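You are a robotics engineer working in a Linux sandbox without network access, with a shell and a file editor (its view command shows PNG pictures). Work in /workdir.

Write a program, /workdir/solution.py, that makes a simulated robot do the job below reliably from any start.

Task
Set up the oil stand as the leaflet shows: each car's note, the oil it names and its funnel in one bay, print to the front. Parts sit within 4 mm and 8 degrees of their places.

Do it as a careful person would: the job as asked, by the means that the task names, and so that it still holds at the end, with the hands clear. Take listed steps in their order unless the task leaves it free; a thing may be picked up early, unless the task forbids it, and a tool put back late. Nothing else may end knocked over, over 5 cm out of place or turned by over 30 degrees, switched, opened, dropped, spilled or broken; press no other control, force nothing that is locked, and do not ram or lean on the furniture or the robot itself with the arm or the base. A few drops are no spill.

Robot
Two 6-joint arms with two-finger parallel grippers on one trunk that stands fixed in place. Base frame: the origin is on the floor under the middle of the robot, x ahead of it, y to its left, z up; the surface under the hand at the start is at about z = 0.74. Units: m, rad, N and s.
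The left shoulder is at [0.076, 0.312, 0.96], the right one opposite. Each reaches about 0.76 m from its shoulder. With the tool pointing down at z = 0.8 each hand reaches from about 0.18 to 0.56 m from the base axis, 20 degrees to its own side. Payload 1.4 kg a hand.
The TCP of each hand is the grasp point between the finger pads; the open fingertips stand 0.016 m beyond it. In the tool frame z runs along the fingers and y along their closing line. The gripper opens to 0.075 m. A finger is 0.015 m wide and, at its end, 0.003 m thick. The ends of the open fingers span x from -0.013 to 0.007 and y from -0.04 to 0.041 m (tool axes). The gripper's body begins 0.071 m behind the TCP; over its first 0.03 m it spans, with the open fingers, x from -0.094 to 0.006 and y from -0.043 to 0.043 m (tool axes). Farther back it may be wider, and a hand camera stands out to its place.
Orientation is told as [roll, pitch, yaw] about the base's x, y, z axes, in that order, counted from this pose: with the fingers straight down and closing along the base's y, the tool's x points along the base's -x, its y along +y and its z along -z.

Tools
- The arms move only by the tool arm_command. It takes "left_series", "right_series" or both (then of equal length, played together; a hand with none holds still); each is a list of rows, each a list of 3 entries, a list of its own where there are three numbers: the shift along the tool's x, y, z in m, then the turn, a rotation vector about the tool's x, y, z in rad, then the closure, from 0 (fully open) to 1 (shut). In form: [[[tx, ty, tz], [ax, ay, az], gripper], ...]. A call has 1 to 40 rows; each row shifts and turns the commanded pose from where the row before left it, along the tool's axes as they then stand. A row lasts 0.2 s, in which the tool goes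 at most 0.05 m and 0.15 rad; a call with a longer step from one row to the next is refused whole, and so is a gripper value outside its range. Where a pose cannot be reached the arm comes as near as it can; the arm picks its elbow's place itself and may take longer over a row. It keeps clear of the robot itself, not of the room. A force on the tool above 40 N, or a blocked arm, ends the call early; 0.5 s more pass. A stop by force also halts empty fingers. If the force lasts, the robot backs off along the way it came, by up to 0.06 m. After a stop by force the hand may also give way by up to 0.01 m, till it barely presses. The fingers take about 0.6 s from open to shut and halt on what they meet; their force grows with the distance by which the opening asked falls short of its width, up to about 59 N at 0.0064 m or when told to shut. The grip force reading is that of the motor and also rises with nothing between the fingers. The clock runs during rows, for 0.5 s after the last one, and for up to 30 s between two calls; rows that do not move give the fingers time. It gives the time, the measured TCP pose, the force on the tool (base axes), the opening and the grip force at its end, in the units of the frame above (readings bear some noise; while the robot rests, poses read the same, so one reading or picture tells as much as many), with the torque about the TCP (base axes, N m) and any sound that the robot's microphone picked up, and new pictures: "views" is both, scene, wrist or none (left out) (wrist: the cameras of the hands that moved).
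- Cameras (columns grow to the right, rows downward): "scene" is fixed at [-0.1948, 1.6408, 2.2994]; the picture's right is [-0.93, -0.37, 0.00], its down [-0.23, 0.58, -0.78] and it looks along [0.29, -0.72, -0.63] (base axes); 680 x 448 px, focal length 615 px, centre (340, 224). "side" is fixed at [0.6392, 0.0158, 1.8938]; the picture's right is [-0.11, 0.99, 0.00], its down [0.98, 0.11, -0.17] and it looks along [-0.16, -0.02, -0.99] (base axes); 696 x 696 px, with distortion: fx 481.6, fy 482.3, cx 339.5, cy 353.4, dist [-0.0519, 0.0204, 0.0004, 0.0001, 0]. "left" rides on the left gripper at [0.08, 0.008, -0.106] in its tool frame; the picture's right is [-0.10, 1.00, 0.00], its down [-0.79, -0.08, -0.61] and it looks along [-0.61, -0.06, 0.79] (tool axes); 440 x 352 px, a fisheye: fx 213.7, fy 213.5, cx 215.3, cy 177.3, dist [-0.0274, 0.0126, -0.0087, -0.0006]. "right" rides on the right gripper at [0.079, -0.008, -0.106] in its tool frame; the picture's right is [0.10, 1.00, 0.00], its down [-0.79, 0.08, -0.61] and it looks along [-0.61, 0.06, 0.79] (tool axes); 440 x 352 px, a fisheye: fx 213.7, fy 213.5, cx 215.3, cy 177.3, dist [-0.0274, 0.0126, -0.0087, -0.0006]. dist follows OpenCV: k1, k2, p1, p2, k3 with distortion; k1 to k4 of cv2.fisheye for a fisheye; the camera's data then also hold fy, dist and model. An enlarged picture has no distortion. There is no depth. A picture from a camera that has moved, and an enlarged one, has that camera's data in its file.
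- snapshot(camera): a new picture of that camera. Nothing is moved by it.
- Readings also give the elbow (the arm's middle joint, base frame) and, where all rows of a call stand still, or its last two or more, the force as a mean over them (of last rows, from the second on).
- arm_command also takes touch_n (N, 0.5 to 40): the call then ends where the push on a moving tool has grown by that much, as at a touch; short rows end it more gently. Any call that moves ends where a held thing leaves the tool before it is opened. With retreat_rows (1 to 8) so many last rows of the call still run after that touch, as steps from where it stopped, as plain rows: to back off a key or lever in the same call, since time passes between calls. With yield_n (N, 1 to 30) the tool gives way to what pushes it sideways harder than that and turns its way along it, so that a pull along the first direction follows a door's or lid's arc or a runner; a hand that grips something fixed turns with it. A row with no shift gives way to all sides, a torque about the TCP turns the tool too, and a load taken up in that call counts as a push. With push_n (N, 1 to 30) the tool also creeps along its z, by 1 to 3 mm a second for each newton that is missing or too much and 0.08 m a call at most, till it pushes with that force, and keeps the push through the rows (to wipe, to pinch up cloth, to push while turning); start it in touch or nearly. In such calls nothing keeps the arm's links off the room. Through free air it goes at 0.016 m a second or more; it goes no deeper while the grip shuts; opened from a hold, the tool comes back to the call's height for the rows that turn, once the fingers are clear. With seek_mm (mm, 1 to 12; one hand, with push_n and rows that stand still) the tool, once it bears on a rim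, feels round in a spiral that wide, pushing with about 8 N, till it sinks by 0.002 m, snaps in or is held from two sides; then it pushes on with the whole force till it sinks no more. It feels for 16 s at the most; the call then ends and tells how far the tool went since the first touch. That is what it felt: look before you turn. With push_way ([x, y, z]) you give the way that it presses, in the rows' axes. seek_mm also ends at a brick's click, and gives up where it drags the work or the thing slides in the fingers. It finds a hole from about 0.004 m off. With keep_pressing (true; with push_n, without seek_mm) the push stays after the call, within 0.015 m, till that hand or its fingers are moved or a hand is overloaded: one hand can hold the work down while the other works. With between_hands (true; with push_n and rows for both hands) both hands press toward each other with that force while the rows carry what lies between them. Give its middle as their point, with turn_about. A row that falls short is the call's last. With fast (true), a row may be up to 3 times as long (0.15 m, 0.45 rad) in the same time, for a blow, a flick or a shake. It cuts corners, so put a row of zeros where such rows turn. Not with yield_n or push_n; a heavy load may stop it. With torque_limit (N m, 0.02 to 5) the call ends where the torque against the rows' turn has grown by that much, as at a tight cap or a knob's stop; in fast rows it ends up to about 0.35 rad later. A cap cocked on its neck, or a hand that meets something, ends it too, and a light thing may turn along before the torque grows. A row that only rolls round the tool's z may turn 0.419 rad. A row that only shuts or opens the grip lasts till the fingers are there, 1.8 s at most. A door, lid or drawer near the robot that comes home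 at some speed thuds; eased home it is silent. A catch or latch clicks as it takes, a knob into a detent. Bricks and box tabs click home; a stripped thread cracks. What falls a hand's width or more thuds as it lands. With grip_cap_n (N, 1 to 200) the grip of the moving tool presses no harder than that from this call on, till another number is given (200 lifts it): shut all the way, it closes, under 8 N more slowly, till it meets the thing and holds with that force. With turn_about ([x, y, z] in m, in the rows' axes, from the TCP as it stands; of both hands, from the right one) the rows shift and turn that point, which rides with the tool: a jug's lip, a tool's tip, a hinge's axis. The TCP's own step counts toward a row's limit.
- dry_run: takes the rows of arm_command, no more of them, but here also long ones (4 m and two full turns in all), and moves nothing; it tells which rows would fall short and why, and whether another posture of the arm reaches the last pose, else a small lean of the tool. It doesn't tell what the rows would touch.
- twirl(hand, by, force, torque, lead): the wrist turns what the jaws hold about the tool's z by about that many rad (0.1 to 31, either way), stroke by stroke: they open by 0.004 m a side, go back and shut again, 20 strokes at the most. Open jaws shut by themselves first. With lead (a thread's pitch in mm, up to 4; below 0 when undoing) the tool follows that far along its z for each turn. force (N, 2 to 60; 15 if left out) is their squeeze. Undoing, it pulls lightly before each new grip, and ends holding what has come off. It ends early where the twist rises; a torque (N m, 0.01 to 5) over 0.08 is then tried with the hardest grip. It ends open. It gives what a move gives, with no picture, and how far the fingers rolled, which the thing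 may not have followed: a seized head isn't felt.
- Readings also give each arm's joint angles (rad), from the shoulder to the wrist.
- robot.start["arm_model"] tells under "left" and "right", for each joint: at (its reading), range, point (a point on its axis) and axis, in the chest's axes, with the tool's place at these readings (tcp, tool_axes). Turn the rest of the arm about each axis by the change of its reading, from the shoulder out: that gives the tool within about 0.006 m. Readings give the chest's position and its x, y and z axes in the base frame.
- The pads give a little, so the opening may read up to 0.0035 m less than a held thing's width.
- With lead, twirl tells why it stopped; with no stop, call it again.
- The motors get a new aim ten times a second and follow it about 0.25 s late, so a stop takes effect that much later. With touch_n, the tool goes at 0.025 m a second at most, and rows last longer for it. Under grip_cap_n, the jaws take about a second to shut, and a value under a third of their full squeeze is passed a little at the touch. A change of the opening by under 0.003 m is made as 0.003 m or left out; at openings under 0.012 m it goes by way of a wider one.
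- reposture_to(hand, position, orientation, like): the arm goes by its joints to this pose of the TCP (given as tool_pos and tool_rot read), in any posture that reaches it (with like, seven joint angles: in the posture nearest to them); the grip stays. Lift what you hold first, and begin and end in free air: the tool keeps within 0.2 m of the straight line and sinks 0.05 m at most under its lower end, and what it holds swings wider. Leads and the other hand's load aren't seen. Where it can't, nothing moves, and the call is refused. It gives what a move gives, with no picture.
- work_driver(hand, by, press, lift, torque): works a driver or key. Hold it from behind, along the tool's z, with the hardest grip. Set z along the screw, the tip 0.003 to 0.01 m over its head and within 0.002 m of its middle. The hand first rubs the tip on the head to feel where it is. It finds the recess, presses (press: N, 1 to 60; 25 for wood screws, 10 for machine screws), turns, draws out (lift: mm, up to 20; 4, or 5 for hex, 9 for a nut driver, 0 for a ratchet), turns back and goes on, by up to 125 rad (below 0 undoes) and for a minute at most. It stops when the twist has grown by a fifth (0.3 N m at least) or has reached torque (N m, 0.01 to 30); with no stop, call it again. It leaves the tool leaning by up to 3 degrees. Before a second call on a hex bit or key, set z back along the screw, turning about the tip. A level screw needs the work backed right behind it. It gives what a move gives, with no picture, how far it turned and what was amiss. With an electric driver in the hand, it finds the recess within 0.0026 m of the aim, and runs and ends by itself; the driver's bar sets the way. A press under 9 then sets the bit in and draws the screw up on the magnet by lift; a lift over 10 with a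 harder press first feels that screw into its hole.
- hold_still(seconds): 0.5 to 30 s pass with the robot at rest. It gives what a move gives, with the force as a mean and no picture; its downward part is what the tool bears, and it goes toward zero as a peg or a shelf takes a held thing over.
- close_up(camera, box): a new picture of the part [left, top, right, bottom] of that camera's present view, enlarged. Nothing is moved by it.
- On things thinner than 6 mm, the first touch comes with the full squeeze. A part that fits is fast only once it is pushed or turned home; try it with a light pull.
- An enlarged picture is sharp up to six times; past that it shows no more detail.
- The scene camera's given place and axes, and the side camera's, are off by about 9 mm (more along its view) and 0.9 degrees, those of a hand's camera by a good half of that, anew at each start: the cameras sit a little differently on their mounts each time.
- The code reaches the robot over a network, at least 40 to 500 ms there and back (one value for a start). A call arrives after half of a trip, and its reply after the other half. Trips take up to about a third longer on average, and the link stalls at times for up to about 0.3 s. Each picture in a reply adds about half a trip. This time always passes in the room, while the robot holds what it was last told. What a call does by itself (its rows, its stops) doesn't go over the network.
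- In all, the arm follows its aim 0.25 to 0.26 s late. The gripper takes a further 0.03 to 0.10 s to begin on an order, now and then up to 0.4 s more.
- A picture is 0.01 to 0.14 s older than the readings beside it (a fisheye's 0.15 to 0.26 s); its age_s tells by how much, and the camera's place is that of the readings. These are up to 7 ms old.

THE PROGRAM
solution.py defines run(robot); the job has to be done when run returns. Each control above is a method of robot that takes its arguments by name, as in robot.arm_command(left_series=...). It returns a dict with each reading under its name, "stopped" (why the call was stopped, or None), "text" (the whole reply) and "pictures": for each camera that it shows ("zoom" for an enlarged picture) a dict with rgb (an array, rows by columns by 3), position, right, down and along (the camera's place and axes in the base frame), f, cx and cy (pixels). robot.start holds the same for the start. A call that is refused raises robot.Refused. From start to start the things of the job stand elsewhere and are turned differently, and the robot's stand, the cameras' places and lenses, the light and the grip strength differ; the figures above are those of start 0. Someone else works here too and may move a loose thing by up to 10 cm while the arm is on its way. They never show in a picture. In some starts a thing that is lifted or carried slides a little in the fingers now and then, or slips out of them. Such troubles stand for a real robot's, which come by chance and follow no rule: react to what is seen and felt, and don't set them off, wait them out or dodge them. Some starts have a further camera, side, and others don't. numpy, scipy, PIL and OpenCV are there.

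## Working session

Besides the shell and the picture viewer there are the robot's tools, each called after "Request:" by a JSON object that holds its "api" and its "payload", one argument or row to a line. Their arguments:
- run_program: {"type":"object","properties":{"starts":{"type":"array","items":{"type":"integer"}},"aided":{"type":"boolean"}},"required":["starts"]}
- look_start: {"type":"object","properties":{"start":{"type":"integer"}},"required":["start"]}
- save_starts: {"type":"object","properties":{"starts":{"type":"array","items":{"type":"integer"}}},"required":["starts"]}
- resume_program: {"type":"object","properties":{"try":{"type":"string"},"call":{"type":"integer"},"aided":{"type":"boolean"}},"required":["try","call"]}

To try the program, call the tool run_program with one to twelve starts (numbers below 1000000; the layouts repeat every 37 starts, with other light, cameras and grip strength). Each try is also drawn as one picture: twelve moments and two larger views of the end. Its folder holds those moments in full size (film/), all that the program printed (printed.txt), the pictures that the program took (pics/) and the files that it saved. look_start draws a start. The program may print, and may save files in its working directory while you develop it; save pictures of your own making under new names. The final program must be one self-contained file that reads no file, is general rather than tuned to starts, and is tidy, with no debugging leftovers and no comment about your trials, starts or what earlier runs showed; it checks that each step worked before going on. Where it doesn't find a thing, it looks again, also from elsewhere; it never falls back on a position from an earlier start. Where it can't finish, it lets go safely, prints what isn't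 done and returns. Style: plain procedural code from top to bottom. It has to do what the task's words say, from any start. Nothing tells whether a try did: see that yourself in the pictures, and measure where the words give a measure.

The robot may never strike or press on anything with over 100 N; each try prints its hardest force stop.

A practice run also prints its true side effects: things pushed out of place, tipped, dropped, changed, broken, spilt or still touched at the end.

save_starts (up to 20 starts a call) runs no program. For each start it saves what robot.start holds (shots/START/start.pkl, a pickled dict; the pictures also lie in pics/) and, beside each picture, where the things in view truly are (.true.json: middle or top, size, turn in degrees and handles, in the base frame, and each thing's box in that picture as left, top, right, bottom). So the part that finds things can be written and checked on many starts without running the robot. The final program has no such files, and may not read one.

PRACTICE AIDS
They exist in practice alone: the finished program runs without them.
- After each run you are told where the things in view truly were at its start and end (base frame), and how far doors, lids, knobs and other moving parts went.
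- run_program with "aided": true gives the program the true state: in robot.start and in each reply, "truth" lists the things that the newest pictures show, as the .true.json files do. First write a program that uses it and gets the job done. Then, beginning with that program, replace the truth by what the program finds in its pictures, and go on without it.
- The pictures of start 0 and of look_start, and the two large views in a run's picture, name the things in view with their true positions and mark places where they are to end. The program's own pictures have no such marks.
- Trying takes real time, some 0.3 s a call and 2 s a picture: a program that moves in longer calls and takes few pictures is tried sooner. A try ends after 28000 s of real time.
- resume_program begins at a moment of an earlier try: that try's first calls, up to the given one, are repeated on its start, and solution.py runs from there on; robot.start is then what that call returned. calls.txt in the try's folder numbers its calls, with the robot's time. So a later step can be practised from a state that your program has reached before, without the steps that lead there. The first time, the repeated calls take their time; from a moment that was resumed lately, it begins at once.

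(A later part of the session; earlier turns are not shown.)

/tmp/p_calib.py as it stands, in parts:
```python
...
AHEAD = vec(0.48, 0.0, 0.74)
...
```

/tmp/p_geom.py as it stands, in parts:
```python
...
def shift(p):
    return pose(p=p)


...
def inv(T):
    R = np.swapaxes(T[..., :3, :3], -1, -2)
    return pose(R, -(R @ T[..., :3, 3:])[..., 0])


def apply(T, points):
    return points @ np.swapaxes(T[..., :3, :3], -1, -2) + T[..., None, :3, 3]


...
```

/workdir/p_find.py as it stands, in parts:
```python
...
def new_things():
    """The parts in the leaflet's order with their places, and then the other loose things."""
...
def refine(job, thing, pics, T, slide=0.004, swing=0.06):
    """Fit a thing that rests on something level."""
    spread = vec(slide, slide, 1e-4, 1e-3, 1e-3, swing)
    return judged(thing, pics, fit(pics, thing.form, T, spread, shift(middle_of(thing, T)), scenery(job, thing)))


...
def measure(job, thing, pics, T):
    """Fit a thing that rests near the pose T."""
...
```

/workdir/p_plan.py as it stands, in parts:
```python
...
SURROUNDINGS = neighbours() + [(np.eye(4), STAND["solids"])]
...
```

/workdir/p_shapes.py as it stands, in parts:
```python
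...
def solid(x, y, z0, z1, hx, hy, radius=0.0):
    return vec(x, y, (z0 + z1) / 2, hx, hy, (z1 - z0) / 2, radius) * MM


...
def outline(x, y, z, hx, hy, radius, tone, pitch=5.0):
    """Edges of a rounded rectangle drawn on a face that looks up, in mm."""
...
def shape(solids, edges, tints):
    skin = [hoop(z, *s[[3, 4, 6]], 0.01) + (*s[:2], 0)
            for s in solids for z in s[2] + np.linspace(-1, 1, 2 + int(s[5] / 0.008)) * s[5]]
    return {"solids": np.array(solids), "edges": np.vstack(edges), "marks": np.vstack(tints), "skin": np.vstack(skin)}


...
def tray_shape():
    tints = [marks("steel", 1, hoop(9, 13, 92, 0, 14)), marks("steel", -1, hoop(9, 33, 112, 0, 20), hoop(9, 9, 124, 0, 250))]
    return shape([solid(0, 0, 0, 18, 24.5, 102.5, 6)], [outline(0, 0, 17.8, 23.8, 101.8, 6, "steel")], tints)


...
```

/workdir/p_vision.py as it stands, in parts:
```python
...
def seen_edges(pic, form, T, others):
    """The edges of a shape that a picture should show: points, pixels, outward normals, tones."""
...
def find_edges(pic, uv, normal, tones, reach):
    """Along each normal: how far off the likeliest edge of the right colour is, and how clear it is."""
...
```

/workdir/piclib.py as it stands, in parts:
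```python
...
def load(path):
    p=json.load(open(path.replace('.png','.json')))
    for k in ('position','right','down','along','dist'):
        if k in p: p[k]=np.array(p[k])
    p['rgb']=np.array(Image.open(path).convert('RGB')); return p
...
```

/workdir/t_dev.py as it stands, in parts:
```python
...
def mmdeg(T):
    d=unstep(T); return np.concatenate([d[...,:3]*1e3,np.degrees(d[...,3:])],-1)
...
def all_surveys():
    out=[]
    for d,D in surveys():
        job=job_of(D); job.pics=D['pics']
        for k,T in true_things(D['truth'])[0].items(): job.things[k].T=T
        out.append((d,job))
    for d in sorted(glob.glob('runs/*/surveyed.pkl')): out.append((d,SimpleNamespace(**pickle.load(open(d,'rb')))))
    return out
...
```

View /workdir/v/a.png

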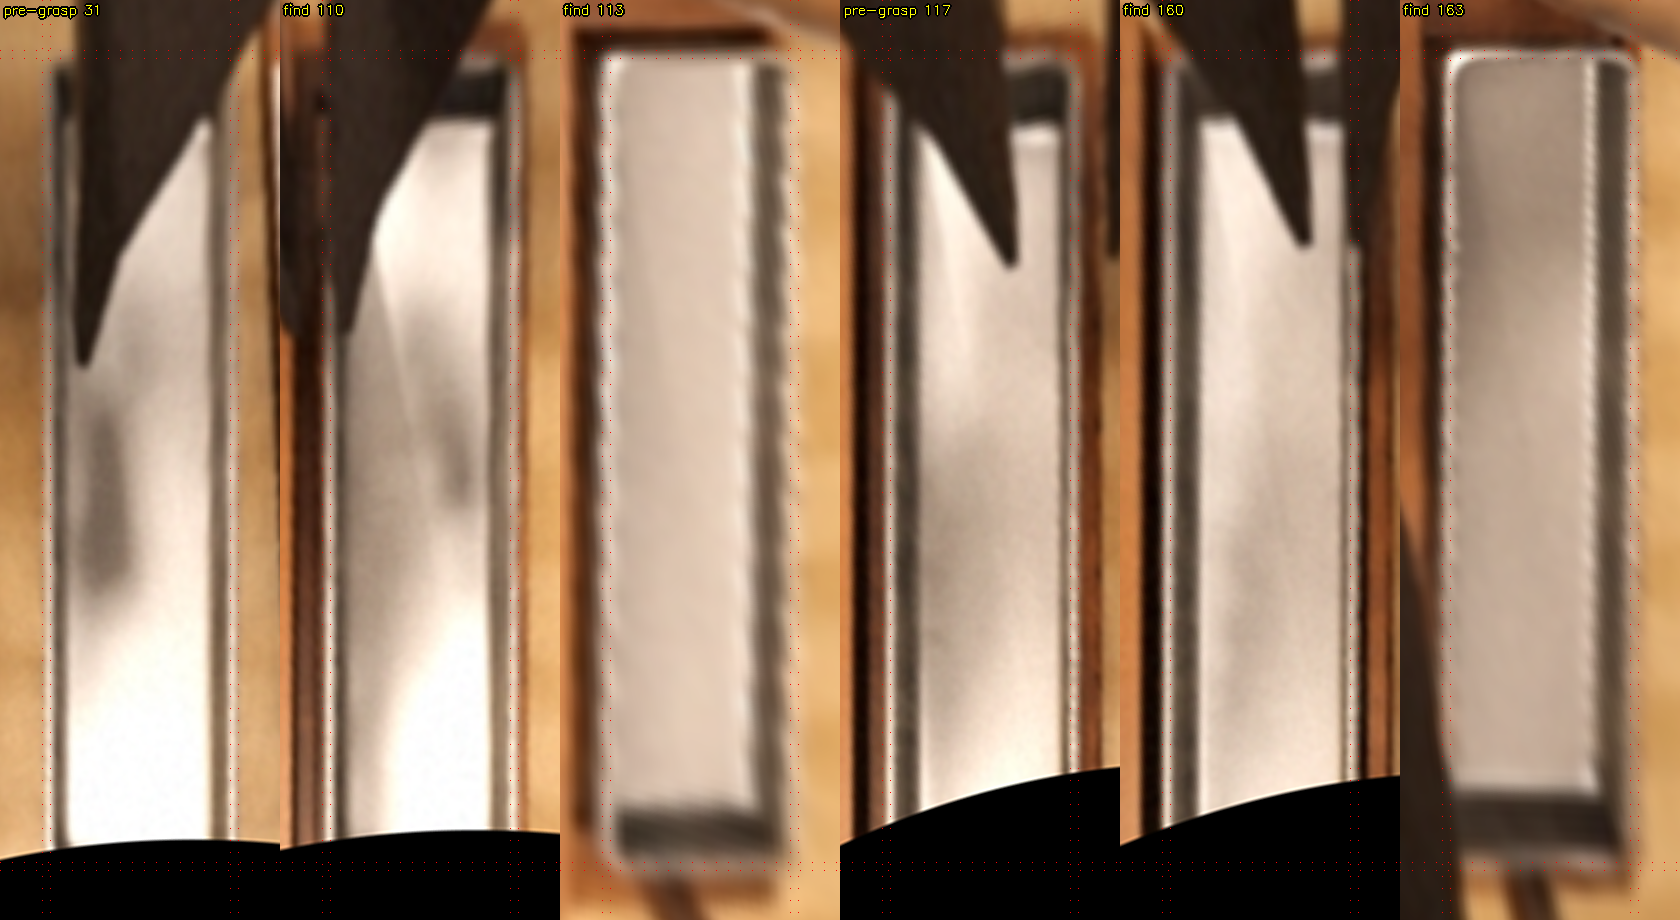

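```bash
cd /workdir && cat > t4.py <<'E'
TH=new_things()
L=pickle.load(open(f'runs/021_start17/log.pkl','rb'))
cases=[]
for tag,name,T,T0,pic,_,tr in L:
    if name=='drip tray' and pic.n in (31,110,113,117,160,163):
        cases.append((pic.n,[pic],{31:T,110:shift([.0505,.001,.0104]),160:shift([.0485,-.001,.0104])}[31 if pic.n==31 else 110 if pic.n<120 else 160]))
for s in (0,2):
    for tag,name,T,T0,pic,_ in pickle.load(open(f'runs/018_start{s}/log.pkl','rb')):
        if name=='drip tray' and tag=='pre-grasp': cases.append((s,[pic],T))
for d,job in all_surveys()[::2]:
    t=job.things['drip tray']; t.form=TH[t.name].form; cases.append((d[5:16],job.pics,refine(job,t,job.pics,t.T).T))
def flip(E): E=E.copy(); E[:,6:9]*=-1; return E
def floor(hx,hy,z):
    E=outline(0,0,z,hx,hy,4,'light'); E[:,12:15]=E[:,6:9]; return E
V={'steel':outline(0,0,18,24.5,102.5,6,'steel'),'outer':outline(0,0,18,24.5,102.5,6,'light'),'inner':flip(outline(0,0,18,22.5,100.5,4,'light')),'floor':floor(22.5,100.5,2)}
for tag,pics,T in cases:
    out=str(tag).ljust(12)
    for k,E in V.items():
        O=[];C=[]
        for pic in pics:
            P,uv,n,tone=seen_edges(pic,{'edges':E},T,SURROUNDINGS[-1:])
            if len(P)<3: continue
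            o,c=find_edges(pic,uv,n,tone,4); O+=list(o*np.linalg.norm(P-pic.T[:3,3],axis=1)/.213); C+=list(c)
        O=np.array(O);C=np.array(C); m=(O*C).sum()/C.sum()
        out+=' | %s n%4d c %.2f off %5.2f sd %.2f'%(k,len(O),C.mean(),m,np.sqrt((C*(O-m)**2).sum()/C.sum()))
    print(out)
E
./mk t4.py
```

```text
31           | steel n  76 c 0.91 off -0.41 sd 0.29 | outer n  76 c 0.40 off -0.45 sd 0.37 | inner n  72 c 0.95 off  0.83 sd 0.18 | floor n  75 c 0.77 off -0.85 sd 2.34
110          | steel n  67 c 0.96 off -0.27 sd 0.38 | outer n  67 c 0.87 off -0.30 sd 0.28 | inner n  64 c 0.98 off  0.84 sd 0.28 | floor n   0 c nan off   nan sd nan
113          | steel n 106 c 0.86 off  0.56 sd 0.93 | outer n 106 c 0.52 off  0.57 sd 0.55 | inner n 102 c 0.57 off  1.78 sd 0.57 | floor n   0 c nan off   nan sd nan
117          | steel n  76 c 0.98 off -0.20 sd 0.53 | outer n  76 c 0.96 off -0.21 sd 0.53 | inner n  74 c 0.85 off  0.95 sd 0.51 | floor n   0 c nan off   nan sd nan
160          | steel n  64 c 1.00 off -0.05 sd 0.17 | outer n  64 c 1.00 off -0.05 sd 0.17 | inner n  63 c 0.79 off  0.99 sd 0.42 | floor n   0 c nan off   nan sd nan
163          | steel n  86 c 0.83 off  0.05 sd 0.87 | outer n  86 c 0.45 off  0.04 sd 0.41 | inner n  89 c 0.68 off  1.21 sd 0.64 | floor n   0 c nan off   nan sd nan
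0            | steel n  61 c 0.56 off  0.17 sd 0.82 | outer n  61 c 0.22 off -0.76 sd 0.85 | inner n  58 c 0.95 off  0.19 sd 1.05 | floor n  61 c 0.92 off -1.57 sd 0.92
2            | steel n  65 c 0.86 off -0.32 sd 0.90 | outer n  65 c 0.27 off  0.14 sd 1.16 | inner n  59 c 0.93 off  1.00 sd 0.71 | floor n  54 c 0.91 off -2.53 sd 0.72
011_start0/  | steel n1018 c 0.68 off -0.80 sd 3.08 | outer n1018 c 0.57 off -3.41 sd 4.67 | inner n 982 c 0.55 off -1.47 sd 3.86 | floor n 548 c 0.92 off  0.09 sd 2.64
012_start16  | steel n1111 c 0.79 off  0.15 sd 2.84 | outer n1111 c 0.61 off -0.98 sd 4.90 | inner n1082 c 0.50 off  0.44 sd 2.08 | floor n 595 c 0.91 off  0.31 sd 2.38
012_start24  | steel n1076 c 0.74 off -0.59 sd 1.93 | outer n1076 c 0.52 off -3.18 sd 3.75 | inner n1032 c 0.57 off -0.51 sd 2.85 | floor n 527 c 0.92 off  0.15 sd 2.21
012_start3/  | steel n1180 c 0.81 off -0.14 sd 2.16 | outer n1180 c 0.64 off -1.21 sd 4.33 | inner n1132 c 0.52 off -0.16 sd 2.82 | floor n 629 c 0.91 off  0.30 sd 2.35
012_start7/  | steel n1140 c 0.74 off -0.72 sd 2.24 | outer n1140 c 0.57 off -3.51 sd 4.63 | inner n1099 c 0.59 off -0.87 sd 2.90 | floor n 616 c 0.91 off  0.21 sd 2.69
018_start0/  | steel n 986 c 0.66 off -0.68 sd 2.87 | outer n 986 c 0.50 off -2.48 sd 3.99 | inner n 950 c 0.54 off -0.80 sd 2.75 | floor n 559 c 0.87 off  0.63 sd 2.70/workdir/t_run_5086.py:1567: RuntimeWarning: invalid value encountered in scalar divide
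  O=np.array(O);C=np.array(C); m=(O*C).sum()/C.sum()
/workdir/t_run_5086.py:1568: RuntimeWarning: Mean of empty slice.
  out+=' | %s n%4d c %.2f off %5.2f sd %.2f'%(k,len(O),C.mean(),m,np.sqrt((C*(O-m)**2).sum()/C.sum()))
numpy/_core/_methods.py:144: RuntimeWarning: invalid value encountered in scalar divide
  ret = ret.dtype.type(ret / rcount)
/workdir/t_run_5086.py:1568: RuntimeWarning: invalid value encountered in scalar divide
  out+=' | %s n%4d c %.2f off %5.2f sd %.2f'%(k,len(O),C.mean(),m,np.sqrt((C*(O-m)**2).sum()/C.sum()))
```

```bash
cd /workdir && python - <<'E'
def sub(f,a,b,n=1):
    s=open(f).read(); assert s.count(a)>=1,(f,a); open(f,'w').write(s.replace(a,b))
sub('p_shapes.py','''    return shape([solid(0, 0, 0, 18, 24.5, 102.5, 6)], [outline(0, 0, 17.8, 23.8, 101.8, 6, "steel")], tints)''',
'''    edges = [outline(0, 0, 18, 24.3, 102.3, 6, "steel"), outline(0, 0, 18, 21.6, 99.6, 4, "dark")]
    return shape([solid(0, 0, 0, 18, 24.5, 102.5, 6)], edges, tints)''')
E
cat >> t_dev.py <<'E'
def scene(poses):
    job=SimpleNamespace(things=new_things(),trunk=shift(-AHEAD),searching=False)
    for k,T in poses.items(): job.things[k].T=T
    return job
def cen(t,T): p=apply(T,t.form['skin']); return ((p.min(0)+p.max(0))/2*1e3).round(1)
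def load(d): return pickle.load(open(f'runs/{d}/log.pkl','rb'))
E
cat > t4.py <<'E'
L=[l for l in load('021_start17') if l[1]=='drip tray']; P={l[4].n:l for l in L}
for ns in ((70,),(70,74),(110,),(110,113),(117,),(160,),(160,163),(79,)):
    l=P[ns[0]]; job=scene(l[5]); t=job.things['drip tray']
    f=measure(job,t,[P[n][4] for n in ns],t.goal); print(ns,'%.2f'%f.match,cen(t,f.T),mmdeg(f.T)[3:],l[6])
for d,job in all_surveys():
    t=job.things['drip tray']; t.form=tray_shape(); f=refine(job,t,job.pics,t.T); print(d[5:16],'%.2f'%f.match,mmdeg(inv(t.T)@f.T)[[0,1,5]],end='; ')
E
./mk t4.py
```

```text
(70,) 0.86 [57.1 -0.4 23.8] [-0.42 -0.62  0.35] true [57.5  1.  22. ] yaw -90 tilt 8
(70, 74) 0.85 [57.6  1.1 22.8] [-0.23 -5.37  0.34] true [57.5  1.  22. ] yaw -90 tilt 8
(110,) 0.95 [50.7  2.5 19.2] [-0.34  0.16  0.02] true [50.5  1.  19. ] yaw -90 tilt 0
(110, 113) 0.73 [51.   1.7 18. ] [-0.16 -2.02  0.06] true [50.5  1.  19. ] yaw -90 tilt 0
(117,) 0.90 [50.9  1.8 19.2] [-0.62  0.68  0.13] true [50.5  1.  19. ] yaw -90 tilt 0
(160,) 0.89 [48.7 -0.2 20.1] [-0.36  0.83  0.34] true [48.5 -1.  19. ] yaw -90 tilt 0
(160, 163) 0.75 [48.4 -1.3 19. ] [0.09 0.72 0.16] true [48.5 -1.  19. ] yaw -90 tilt 0
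(79,) 0.86 [56.7 -0.4 25.1] [-0.43 -1.63  0.14] true [57.5  1.  22. ] yaw -90 tilt 8
011_start0/ 0.52 [-0.13  0.69  0.5 ]; 012_start1/ 0.54 [0.13 0.53 0.21]; 012_start16 0.54 [-0.3 -0.   0.1]; 012_start17 0.52 [-0.17  0.09 -0.39]; 012_start24 0.55 [ 0.09  0.55 -0.12]; 012_start27 0.54 [-0.56  0.66  0.03]; 012_start3/ 0.56 [-0.54 -0.24  0.4 ]; 012_start40 0.57 [-0.09 -0.11  0.36]; 012_start7/ 0.55 [0.04 0.31 0.27]; 014_start2/ 0.52 [-0.    0.96  0.12]; 018_start0/ 0.50 [ 0.4   0.66 -0.02]; 018_start2/ 0.54 [-0.03  0.68  0.13]; 
```

```bash
cd /workdir && ls && wc -l p_*.py d_*.py && cat mk && cat p_geom.py p_shapes.py
```

```text
__pycache__
d_a.py
d_b.py
d_base.py
d_survey.py
ex1.py
ex2.py
ex3.py
ex4.py
ex5.py
ex_base.py
fitstand.py
handview.py
kin0.py
mk
mont.py
old_grasp.py
p_calib.py
p_find.py
p_geom.py
p_grasp.py
p_job.py
p_move.py
p_plan.py
p_shapes.py
p_vision.py
piclib.py
pics
runs
shots
solution.py
start0
t1.py
t10.py
t11.py
t12.py
t2.py
t3.py
t4.py
t5.py
t6.py
t7.py
t8.py
t9.py
t9b.py
t_dev.py
t_run.py
truthlib.py
v
  104 p_calib.py
  183 p_find.py
  129 p_geom.py
  210 p_grasp.py
  126 p_job.py
  151 p_move.py
  156 p_plan.py
  240 p_shapes.py
  159 p_vision.py
   10 d_a.py
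   25 d_b.py
   72 d_base.py
   11 d_survey.py
 1576 total
#!/bin/bash
cd /workdir
parts=$(ls -U p_geom.py p_shapes.py p_vision.py p_calib.py p_plan.py p_move.py p_find.py p_grasp.py p_job.py 2>/dev/null)
if [ "$1" = sol ]; then shift; cat $parts "$@" > solution.py; python -m py_compile solution.py
else t=$1; shift; cat $parts t_dev.py $t > t_run_$$.py; OMP_NUM_THREADS=1 OPENBLAS_NUM_THREADS=1 python t_run_$$.py "$@"; rm t_run_$$.py; fi
from types import SimpleNamespace

import cv2
import numpy as np
from scipy.sparse.csgraph import dijkstra
from scipy.spatial.transform import Rotation

RANDOM = np.random.default_rng(1)

# ---------------------------------------------------------------- poses

X, Y, Z = np.eye(3)
DOWN = np.diag([-1.0, 1.0, -1.0])


def vec(*values):
    return np.array(values, float)


def unit(v):
    return v / np.maximum(np.linalg.norm(v, axis=-1, keepdims=True), 1e-12)


def pose(R=np.eye(3), p=(0.0, 0.0, 0.0)):
    R, p = np.asarray(R, float), np.asarray(p, float)
    T = np.zeros(np.broadcast_shapes(R.shape[:-2], p.shape[:-1]) + (4, 4))
    T[..., :3, :3], T[..., :3, 3], T[..., 3, 3] = R, p, 1.0
    return T


def shift(p):
    return pose(p=p)


def spin(w):
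    return pose(Rotation.from_rotvec(w.reshape(-1, 3)).as_matrix().reshape(w.shape + (3,)))


def turn(axis, angle):
    return spin(np.asarray(angle, float)[..., None] * axis)


def inv(T):
    R = np.swapaxes(T[..., :3, :3], -1, -2)
    return pose(R, -(R @ T[..., :3, 3:])[..., 0])


def apply(T, points):
    return points @ np.swapaxes(T[..., :3, :3], -1, -2) + T[..., None, :3, 3]


def rotvec(T):
    return Rotation.from_matrix(T[..., :3, :3].reshape(-1, 3, 3)).as_rotvec().reshape(T.shape[:-2] + (3,))


def step(d):
    """The pose of a shift d[:3] and a rotation vector d[3:]."""
    return pose(spin(d[..., 3:])[..., :3, :3], d[..., :3])


def unstep(T):
    return np.concatenate([T[..., :3, 3], rotvec(T)], -1)


def apart(A, B):
    """Distance and angle between poses."""
    d = unstep(inv(A) @ B)
    return np.linalg.norm(d[..., :3], axis=-1), np.linalg.norm(d[..., 3:], axis=-1)


def mesh(*axes):
    """Every combination of the given values, one array for each axis."""
    return [a.ravel() for a in np.meshgrid(*[np.asarray(a, float) for a in axes], indexing="ij")]


# ---------------------------------------------------------------- kinematics

SIDE = {"left": 1.0, "right": -1.0}
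UPPER, FORE, FORE_BEND, WRIST = 0.264, 0.25224, 0.24017, 0.074
GRIP_POINT = vec(0.044, 0.0, 0.1663)
LOW = vec(-2.5, -0.75, 0.30, -1.535, -1.53, -2.059)
HIGH = vec(2.5, 2.05, 3.05, 1.535, 1.53, 2.059)


def arm_root(hand):
    return vec(0.06, 0.3 * SIDE[hand], 0.96)


def joint_frames(hand, q):
    """Frames at the six joints and at the TCP. Joints: swing, three pitches, side bend, roll."""
    q = np.asarray(q, float)
    swing = shift(arm_root(hand)) @ turn(Z, q[..., 0])
    shoulder = swing @ shift(0.02 * X) @ turn(Y, q[..., 1])
    elbow = shoulder @ shift(UPPER * Z) @ turn(Y, q[..., 2] - FORE_BEND)
    pitch = elbow @ shift(FORE * Z) @ turn(Y, q[..., 3] + FORE_BEND - np.pi)
    bend = pitch @ shift(-WRIST * Z) @ turn(X, q[..., 4])
    roll = bend @ turn(Z, q[..., 5])
    return [swing, shoulder, elbow, pitch, bend, roll, roll @ pose(DOWN, DOWN @ GRIP_POINT)]


def forward(hand, q):
    return joint_frames(hand, q)[-1]


def inverse(hand, T):
    """Joint angles for tool poses, and how far (rad) they stay within the joints' ranges."""
    wrist = T[..., :3, 3] - T[..., :3, :3] @ GRIP_POINT - arm_root(hand)
    swing = np.arctan2(wrist[..., 1], wrist[..., 0])
    M = turn(Z, -swing)[..., :3, :3] @ T[..., :3, :3] @ DOWN
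    pitch = np.arctan2(M[..., 0, 2], M[..., 2, 2])
    out = np.hypot(wrist[..., 0], wrist[..., 1]) - 0.02 + WRIST * np.sin(pitch)
    up = wrist[..., 2] + WRIST * np.cos(pitch)
    cosine = (out ** 2 + up ** 2 - UPPER ** 2 - FORE ** 2) / (2 * UPPER * FORE)
    fold = np.arccos(np.clip(cosine, -1, 1))
    shoulder = np.arctan2(out, up) - np.arctan2(FORE * np.sin(fold), UPPER + FORE * np.cos(fold))
    elbow = fold + FORE_BEND
    q = np.stack([swing, shoulder, elbow, pitch - shoulder - elbow + np.pi,
                  -np.arcsin(np.clip(M[..., 1, 2], -1, 1)), np.arctan2(M[..., 1, 0], M[..., 1, 1])], -1)
    return q, np.minimum(q - LOW, HIGH - q).min(-1) - np.maximum(cosine - 1, 0)


def read_pose(reply, hand):
    return pose(Rotation.from_euler("xyz", reply[hand + "_tool_rot"]).as_matrix() @ DOWN, reply[hand + "_tool_pos"])


def read_joints(reply, hand):
    q, s = np.array(reply[hand + "_joint angles"]), SIDE[hand]
    return vec(-s * q[0], q[1], q[3], q[4], s * (q[5] - np.pi / 2), s * q[6])

# ---------------------------------------------------------------- shapes
# A shape has solids (boxes with rounded upright edges: middle, half sizes, radius), edges (point,
# tangent, way out, the two faces that meet there, the tone on the inner side) and marks (point,
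# tone, weight: above zero where that tone should show, below zero where it should not).

MM = 0.001

# A tone is the least of some ramps over a colour's redness, blueness and brightness (logarithms,
# reckoned against the bench) and a constant. It is about 0 on the bench and 1 on the thing.
RAMPS = {
    "light": [(0, 0, 2.9, 0)],
    "dark": [(0, 0, -2.9, 0)],
    "brown": [(6, 0, 0, -0.15), (0, 0, -2.5, 0.25), (-3, 0, 0, 2.9)],
    "white": [(0, 4.5, 0, -0.1), (0, 0, 2.9, 1), (5, 0, 0, 2.3)],
    "steel": [(0, 4.5, 0, -0.1), (5, 0, 0, 2.3)],
    "green": [(-3.3, -3.3, 0, 0), (-6, 0, 0, 0)],
    "blue": [(-1.7, 1.7, 0, -0.6)],
    "orange": [(0, -5, 0, 0), (8, 0, 3.2, -0.2), (9, 0, 0, 0), (0, 0, 0, 1.6)],
    "red": [(2.5, 0, 0, -1.3), (0, 2, 0, 1.6)],
    "grey": [(0, 0, -2.2, 0.1), (-6, 0, 0, 1.6), (5, 0, 0, 1.7)],
    "slate": [(0, 5.5, 0, 0.1), (0, 0, -2, 0.1), (5, 0, 0, 1.7)],
    "black": [(0, 0, -1.2, -0.3), (-5, 0, 0, 2)],
}
TONES = list(RAMPS)


def solid(x, y, z0, z1, hx, hy, radius=0.0):
    return vec(x, y, (z0 + z1) / 2, hx, hy, (z1 - z0) / 2, radius) * MM


def ring(hx, hy, radius, nx, ny, arc):
    """Corners of a rounded rectangle, anticlockwise."""
    points = []
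    for k, count in enumerate((nx, ny, nx, ny)):
        signs = vec(*((1, 1), (-1, 1), (-1, -1), (1, -1), (1, 1))[k:k + 2])
        angles = (k + np.linspace(0, 1, arc + 1)) * np.pi / 2
        first, second = signs * (hx - radius, hy - radius)
        bend = first + radius * np.c_[np.cos(angles), np.sin(angles)]
        points += [bend[:-1], bend[-1] + np.arange(count)[:, None] / max(count, 1) * (second - first)]
    return np.vstack(points)


def loft(sections, tone, at=(0, 0), pitch=5.0, arc=6):
    """Edges of a closed body through sections (z, half x, half y, corner radius), in mm."""
    sections = vec(*sections)
    nx, ny = np.ceil(2 * (sections[:, 1:3] - sections[:, 3:]).max(0) / pitch).astype(int)
    levels = [a + (b - a) * t for a, b in zip(sections, sections[1:])
              for t in np.linspace(0, 1, int(np.ceil((b[0] - a[0]) / pitch)), endpoint=False)] + [sections[-1]]
    V = np.array([np.insert(ring(*s[1:], nx, ny, arc) + at, 2, s[0], axis=1) for s in levels]) * MM
    W = np.roll(V, -1, 1)
    N = unit(np.cross(W[1:] - V[:-1], V[1:] - W[:-1]))
    lid = np.broadcast_to(Z, N[:1].shape)
    rows = []
    for a, b, n, m in ((V[:-1], V[1:], N, np.roll(N, 1, 1)),
                       (V, W, np.concatenate([-lid, N]), np.concatenate([N, lid]))):
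        for front, back in ((n, m), (m, n)):
            rows.append(np.concatenate([(a + b) / 2, unit(b - a), n + m, front, back], -1).reshape(-1, 15))
    rows = np.vstack(rows)
    rows = rows[(rows[:, 9:12] * rows[:, 12:15]).sum(1) < 0.9999]
    return np.insert(rows, 15, TONES.index(tone), axis=1)


def outline(x, y, z, hx, hy, radius, tone, pitch=5.0):
    """Edges of a rounded rectangle drawn on a face that looks up, in mm."""
    nx, ny = np.ceil(2 * vec(hx - radius, hy - radius) / pitch).astype(int)
    V = np.insert(ring(hx, hy, radius, nx, ny, int(np.ceil(radius / 2.5))) + (x, y), 2, z, axis=1) * MM
    W = np.roll(V, -1, 0)
    D = unit(W - V)
    return np.c_[(V + W) / 2, D, np.cross(D, Z), np.tile(vec(0, 0, 1, 0, 0, 0, TONES.index(tone)), (len(V), 1))]


def moved(edges, T):
    out = edges.copy()
    out[:, :15] = (edges[:, :15].reshape(-1, 5, 3) @ T[:3, :3].T).reshape(-1, 15)
    out[:, :3] += T[:3, 3]
    return out


def disc(z, radius):
    return z, radius, radius, radius


def hoop(z, hx, hy, radius, pitch=16.0):
    """Points round a rounded rectangle at a height."""
    nx, ny = np.ceil(2 * vec(hx - radius, hy - radius) / pitch).astype(int)
    return np.insert(ring(hx, hy, radius, nx, ny, int(np.ceil(1.6 * radius / pitch))), 2, z, axis=1)


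def marks(tone, weight, *points):
    points = np.vstack(points) * MM
    return np.c_[points, np.tile(vec(TONES.index(tone), weight / len(points)), (len(points), 1))]


def shape(solids, edges, tints):
    skin = [hoop(z, *s[[3, 4, 6]], 0.01) + (*s[:2], 0)
            for s in solids for z in s[2] + np.linspace(-1, 1, 2 + int(s[5] / 0.008)) * s[5]]
    return {"solids": np.array(solids), "edges": np.vstack(edges), "marks": np.vstack(tints), "skin": np.vstack(skin)}


# The stand's frame is the frame of the whole job. It lies on the bench under the middle of the
# stand's plate, x points to the back. Every part's own frame is parallel to it once the part is set.
BAY = {"orange": 78.0, "blue": 0.0, "green": -78.0}
PLATE, SLOT_X, POCKET_X, RAIL_X, POST_Y, POST_TOP = 10.4, -60.5, -10.5, 49.5, 123.0, 108.4


def stand_shape():
    solids = [solid(0, 0, 0, PLATE, 82.3, 132, 6), solid(SLOT_X, 0, 0, 20.9, 9, 117),
              solid(POCKET_X, 0, 0, 27.7, 28.8, 117), solid(RAIL_X, 0, 0, 16, 31.3, 117)]
    edges = [loft([(0, 82.3, 132, 6), (PLATE, 82.3, 132, 6)], "dark", pitch=7),
             outline(SLOT_X, 0, 20.9, 8.85, 116.7, 2, "light", 9),
             outline(POCKET_X, 0, 27.7, 28.8, 116.7, 2, "light", 7),
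             outline(RAIL_X, 0, 16, 31, 116.7, 2, "light", 9), outline(RAIL_X, 0, 16, 26.15, 104.3, 0, "dark", 7)]
    for y in BAY.values():
        edges += [outline(SLOT_X, y, 20.9, 1.75, 35, 0, "dark", 7), outline(POCKET_X, y, 27.7, 22.5, 30.5, 0, "dark"),
                  outline(-76.5, y, PLATE, 5.6, 31, 0, "light", 4)]
    for side in (-1, 1):
        y = side * POST_Y
        solids += [solid(RAIL_X, y, 0, POST_TOP, 7, 7, 7), solid(RAIL_X, y, 0, 125.4, 4, 4, 4)]
        edges += [outline(RAIL_X, y, POST_TOP, 7, 7, 7, "white"), outline(-75.5, side * 124, 11.4, 6, 6, 6, "light")]
    inside = np.vstack([hoop(10, 79, 129, 6), hoop(10, 74, 124, 6), hoop(10, 60, 110, 6, 30)])
    tints = [marks("brown", 1, inside[(inside[:, 0] > -68) | (np.abs(np.abs(inside[:, 1]) - 39) < 7)]),
             marks("brown", -1, hoop(3, 87, 137, 9), hoop(0, 94, 144, 14, 24), hoop(0, 108, 158, 20, 30))]
    return {**shape(solids, edges, tints), "hides_itself": True}


def tray_shape():
    tints = [marks("steel", 1, hoop(9, 13, 92, 0, 14)), marks("steel", -1, hoop(9, 33, 112, 0, 20), hoop(9, 9, 124, 0, 250))]
    edges = [outline(0, 0, 18, 24.3, 102.3, 6, "steel"), outline(0, 0, 18, 21.6, 99.6, 4, "dark")]
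    return shape([solid(0, 0, 0, 18, 24.5, 102.5, 6)], edges, tints)


def rail_shape():
    holes = [(y, 10.45) for y in BAY.values()] + [(y, 4.6) for y in (-POST_Y, POST_Y)]
    edges = [outline(0, 0, 12, 20, 133, 5.6, "white")] + [outline(0, y, 12, r, r, r, "dark") for y, r in holes]
    tints = [marks("white", 1, hoop(12, 15, 128, 0, 16)), marks("white", -0.7, hoop(6, 30, 143, 0, 24)),
             marks("white", -0.3, *[hoop(12, 4, 4, 0) + (0, y, 0) for y in BAY.values()])]
    return shape([solid(0, 0, 0, 12, 20, 133, 5.6)], edges, tints)


FUNNEL = [disc(0, 4.4), disc(85.5, 10), disc(142, 27.4)]
TAB = np.c_[tuple(mesh(np.linspace(-10.4, 10.4, 9), (-31.5, -34, -36.5), [141]))] * MM


def funnel_shape(tone):
    """Its frame lies in the tip, z points to the mouth, the tab to -y."""
    def hoops(heights, grow, pitch):
        return [hoop(*disc(z, np.interp(z, *vec(*FUNNEL).T[:2]) + grow), pitch) for z in heights]
    solids = [solid(0, 0, low, *disc(high, r)) for low, high, r in
              ((0, 40, 6.5), (40, 88, 10), (88, 106, 15), (106, 124, 21), (124, 142, 28))]
    tints = [marks(tone, 1, *hoops((6, 25, 45, 65, 85), -4, 30), *hoops((105, 122, 137), -5, 16)),
             marks(tone, -1, *hoops((5, 35, 65, 90, 115, 138), 9, 30), [(0, 0, -10)] * 3, hoop(*disc(156, 20), 30))]
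    return shape(solids + [solid(0, -32, 139, 142, 6.5, 6)], [loft(FUNNEL, tone, pitch=4, arc=8)], tints)


def bottle_shape(tone, cap):
    """Its label looks to -x."""
    body = loft([(0, 17.5, 25.5, 10), (3.5, 21, 29, 12.5), (100, 21, 29, 12.5), (105, 20.1, 28, 11.5), disc(119.5, 10.5)], tone)
    body = body[((body[:, 9:12] * body[:, 12:15]).sum(1) > 0.3) & (body[:, 2] < 0.117) | (body[:, 2] < 1e-4)]
    solids = [solid(0, 0, 0, 106, 21, 29, 12), solid(0, 0, 106, 114, 17, 22, 12), solid(0, 0, 114, 146, 15, 15, 15)]
    tints = [marks(tone, 0.5, *[hoop(z, 16, 24, 10, 20) for z in (9, 22, 100)]),
             marks(cap, 0.5, hoop(*disc(133, 10)), hoop(*disc(142, 10))),
             marks(cap, -0.5, *[hoop(z, 29, 37, 18, 30) for z in (2, 50, 100)]), marks(cap, -0.5, hoop(*disc(146, 24)))]
    shoulder = outline(0, 0, 105, 20.1, 28, 11.5, "light", 4)
    shoulder[:, 9:12] = shoulder[:, 6:9]
    label = moved(outline(61, 0, 21, 32, 19.5, 0, "brown"), turn(Y, -np.pi / 2))
    return shape(solids, [body, shoulder, label, loft([disc(128.5, 14.9), disc(145.3, 14.9)], cap, pitch=4)], tints)


def note_shape(tone):
    """Its print looks to -x."""
    def border(half, top, low):
        return [(0, y, top) for y in np.linspace(-half, half, 9)] + [(0, y, z) for y in (-half, half) for z in range(low, 46, 8)]
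    edges = loft([(0, 1, 34, 0), (48, 1, 34, 0)], tone, pitch=3, arc=0)
    tints = [marks(tone, 1, border(32.3, 46.2, 14)), marks(tone, -1, border(40, 56, 20))]
    return shape([solid(0, 0, 0, 48, 1, 34)], [edges], tints)


def rack_shape():
    tints = [marks("slate", 1, hoop(12, 49, 37, 0, 12)), marks("slate", -1, hoop(3, 64, 52, 0, 16))]
    return shape([solid(0, 0, 0, 14, 54, 42, 4)], [loft([(0, 54, 42, 4), (14, 54, 42, 4)], "dark")], tints)


def neighbours():
    """Room to be kept out of: the bench, the two leaflets, the viscosity rig and the shelf."""
    def leaflet(x, y):
        return [(shift(vec(x, y, 0) * MM) @ turn(Y, 0.5), np.array([solid(25, 0, 0, 305, 25, 218)])),
                (np.eye(4), np.array([solid(x + 100, y, 0, 8, 100, 218)]))]
    rig = [solid(-185, -600, 0, 86, 85, 240), solid(-42, -412, 0, 57, 62, 61), solid(-130, -800, 0, 180, 160, 290)]
    shelf = shift(vec(-45, 435, 0) * MM) @ turn(Z, -0.285), np.array([solid(200, 400, -700, 1000, 215, 400)])
    return [(np.eye(4), np.array([solid(0, 0, -50, 0, 900, 1200)])), (np.eye(4), np.array(rig)), shelf,
            *leaflet(198, -10), *leaflet(132, -657)]


# ---------------------------------------------------------------- the hand

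# Sections of a finger in the tool's frame: z, back edge, thickness, gap of the back edge off the pad.
FINGER = vec((13.7, -5.3, 2.54, 0), (6.7, -11, 3.92, 0.05), (-1.3, -18.05, 5.34, 0.22), (-11.3, -27.15, 7.02, 0.76),
             (-23.3, -37.9, 11.74, 1.5), (-35.3, -49.1, 16.91, 2.28), (-45.3, -66, 21, 2), (-50, -94, 26, 2),
             (-66, -94, 26, 2)) * MM
FINGER_FRONT, FINGER_TIP, OPENING = 0.0074, 0.016, 0.075


def finger_sections(heights):
    return np.array([np.interp(-heights, -FINGER[:, 0], column) for column in FINGER.T[1:]])


def finger_shape(width):
    """The outlines of the fingers as the hand's camera sees them."""
    z = np.linspace(0.013, -0.035, 25)
    back, thick, gap = finger_sections(z)
    edges, tints = [], []
    for side in (-1, 1):
        for x, y, way in ((FINGER_FRONT + 0 * z, thick, side * Y), (back, gap, -side * Y)):
            V = np.c_[x, side * (width / 2 + y), z]
            edges.append(np.c_[(V[1:] + V[:-1]) / 2, unit(V[1:] - V[:-1]),
                               np.tile([*way, *X, 0, 0, 0, TONES.index("black")], (len(z) - 1, 1))])
            tints += [marks("black", 0.2, (V[3::2] - 0.0015 * way) / MM), marks("black", -0.2, (V[::2] + 0.003 * way) / MM)]
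        tints += [marks("black", weight, [(1, side * (width / 2 + 0.001) / MM, z)]) for weight, z in ((0.1, 12), (-0.1, 22))]
    return {"edges": np.vstack(edges), "marks": np.vstack(tints)}


def hand_hulls(width):
    """Sets of points whose convex hulls cover the hand."""
    z = np.r_[FINGER_TIP, FINGER[:, 0]]
    back, thick, _ = finger_sections(z)
    hulls = [np.array([(x, side * (width / 2 + y), z[j]) for j in (i, i + 1)
                       for x in (FINGER_FRONT, back[j]) for y in (0, thick[j])])
             for side in (-1, 1) for i in range(len(z) - 1)]
    return hulls + [np.c_[tuple(mesh((-0.094, -0.04, 0.01), np.linspace(-0.05, 0.05, 5), (-0.06, -0.1, -0.14)))]]


def hand_balls(width):
    """Balls (middle, radius) that fill the hand. They are a little larger the farther back they lie."""
    z = vec(14.7, 10, 5, 0, -6, -13, -21, -31, -43, -56) * MM
    balls = [(x, side * (width + thick) / 2, height, thick / 2 + 0.05 * (FINGER_TIP - height))
             for height, back, thick, _ in zip(z, *finger_sections(z)) for side in (-1, 1)
             for x in np.linspace(back + thick / 2, FINGER_FRONT - thick / 2, 5)]
    body = np.c_[tuple(mesh(np.linspace(-82, -6, 5), np.linspace(-32, 32, 4), [-78], [20]))]
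    rest = vec((-44, 0, -105, 36), (-44, 0, -135, 36), (0, 0, -112, 22), (28, 0, -120, 22), (55, 0, -122, 24), (82, 0, -112, 30))
    return np.vstack([balls, body * MM, rest * MM])
```

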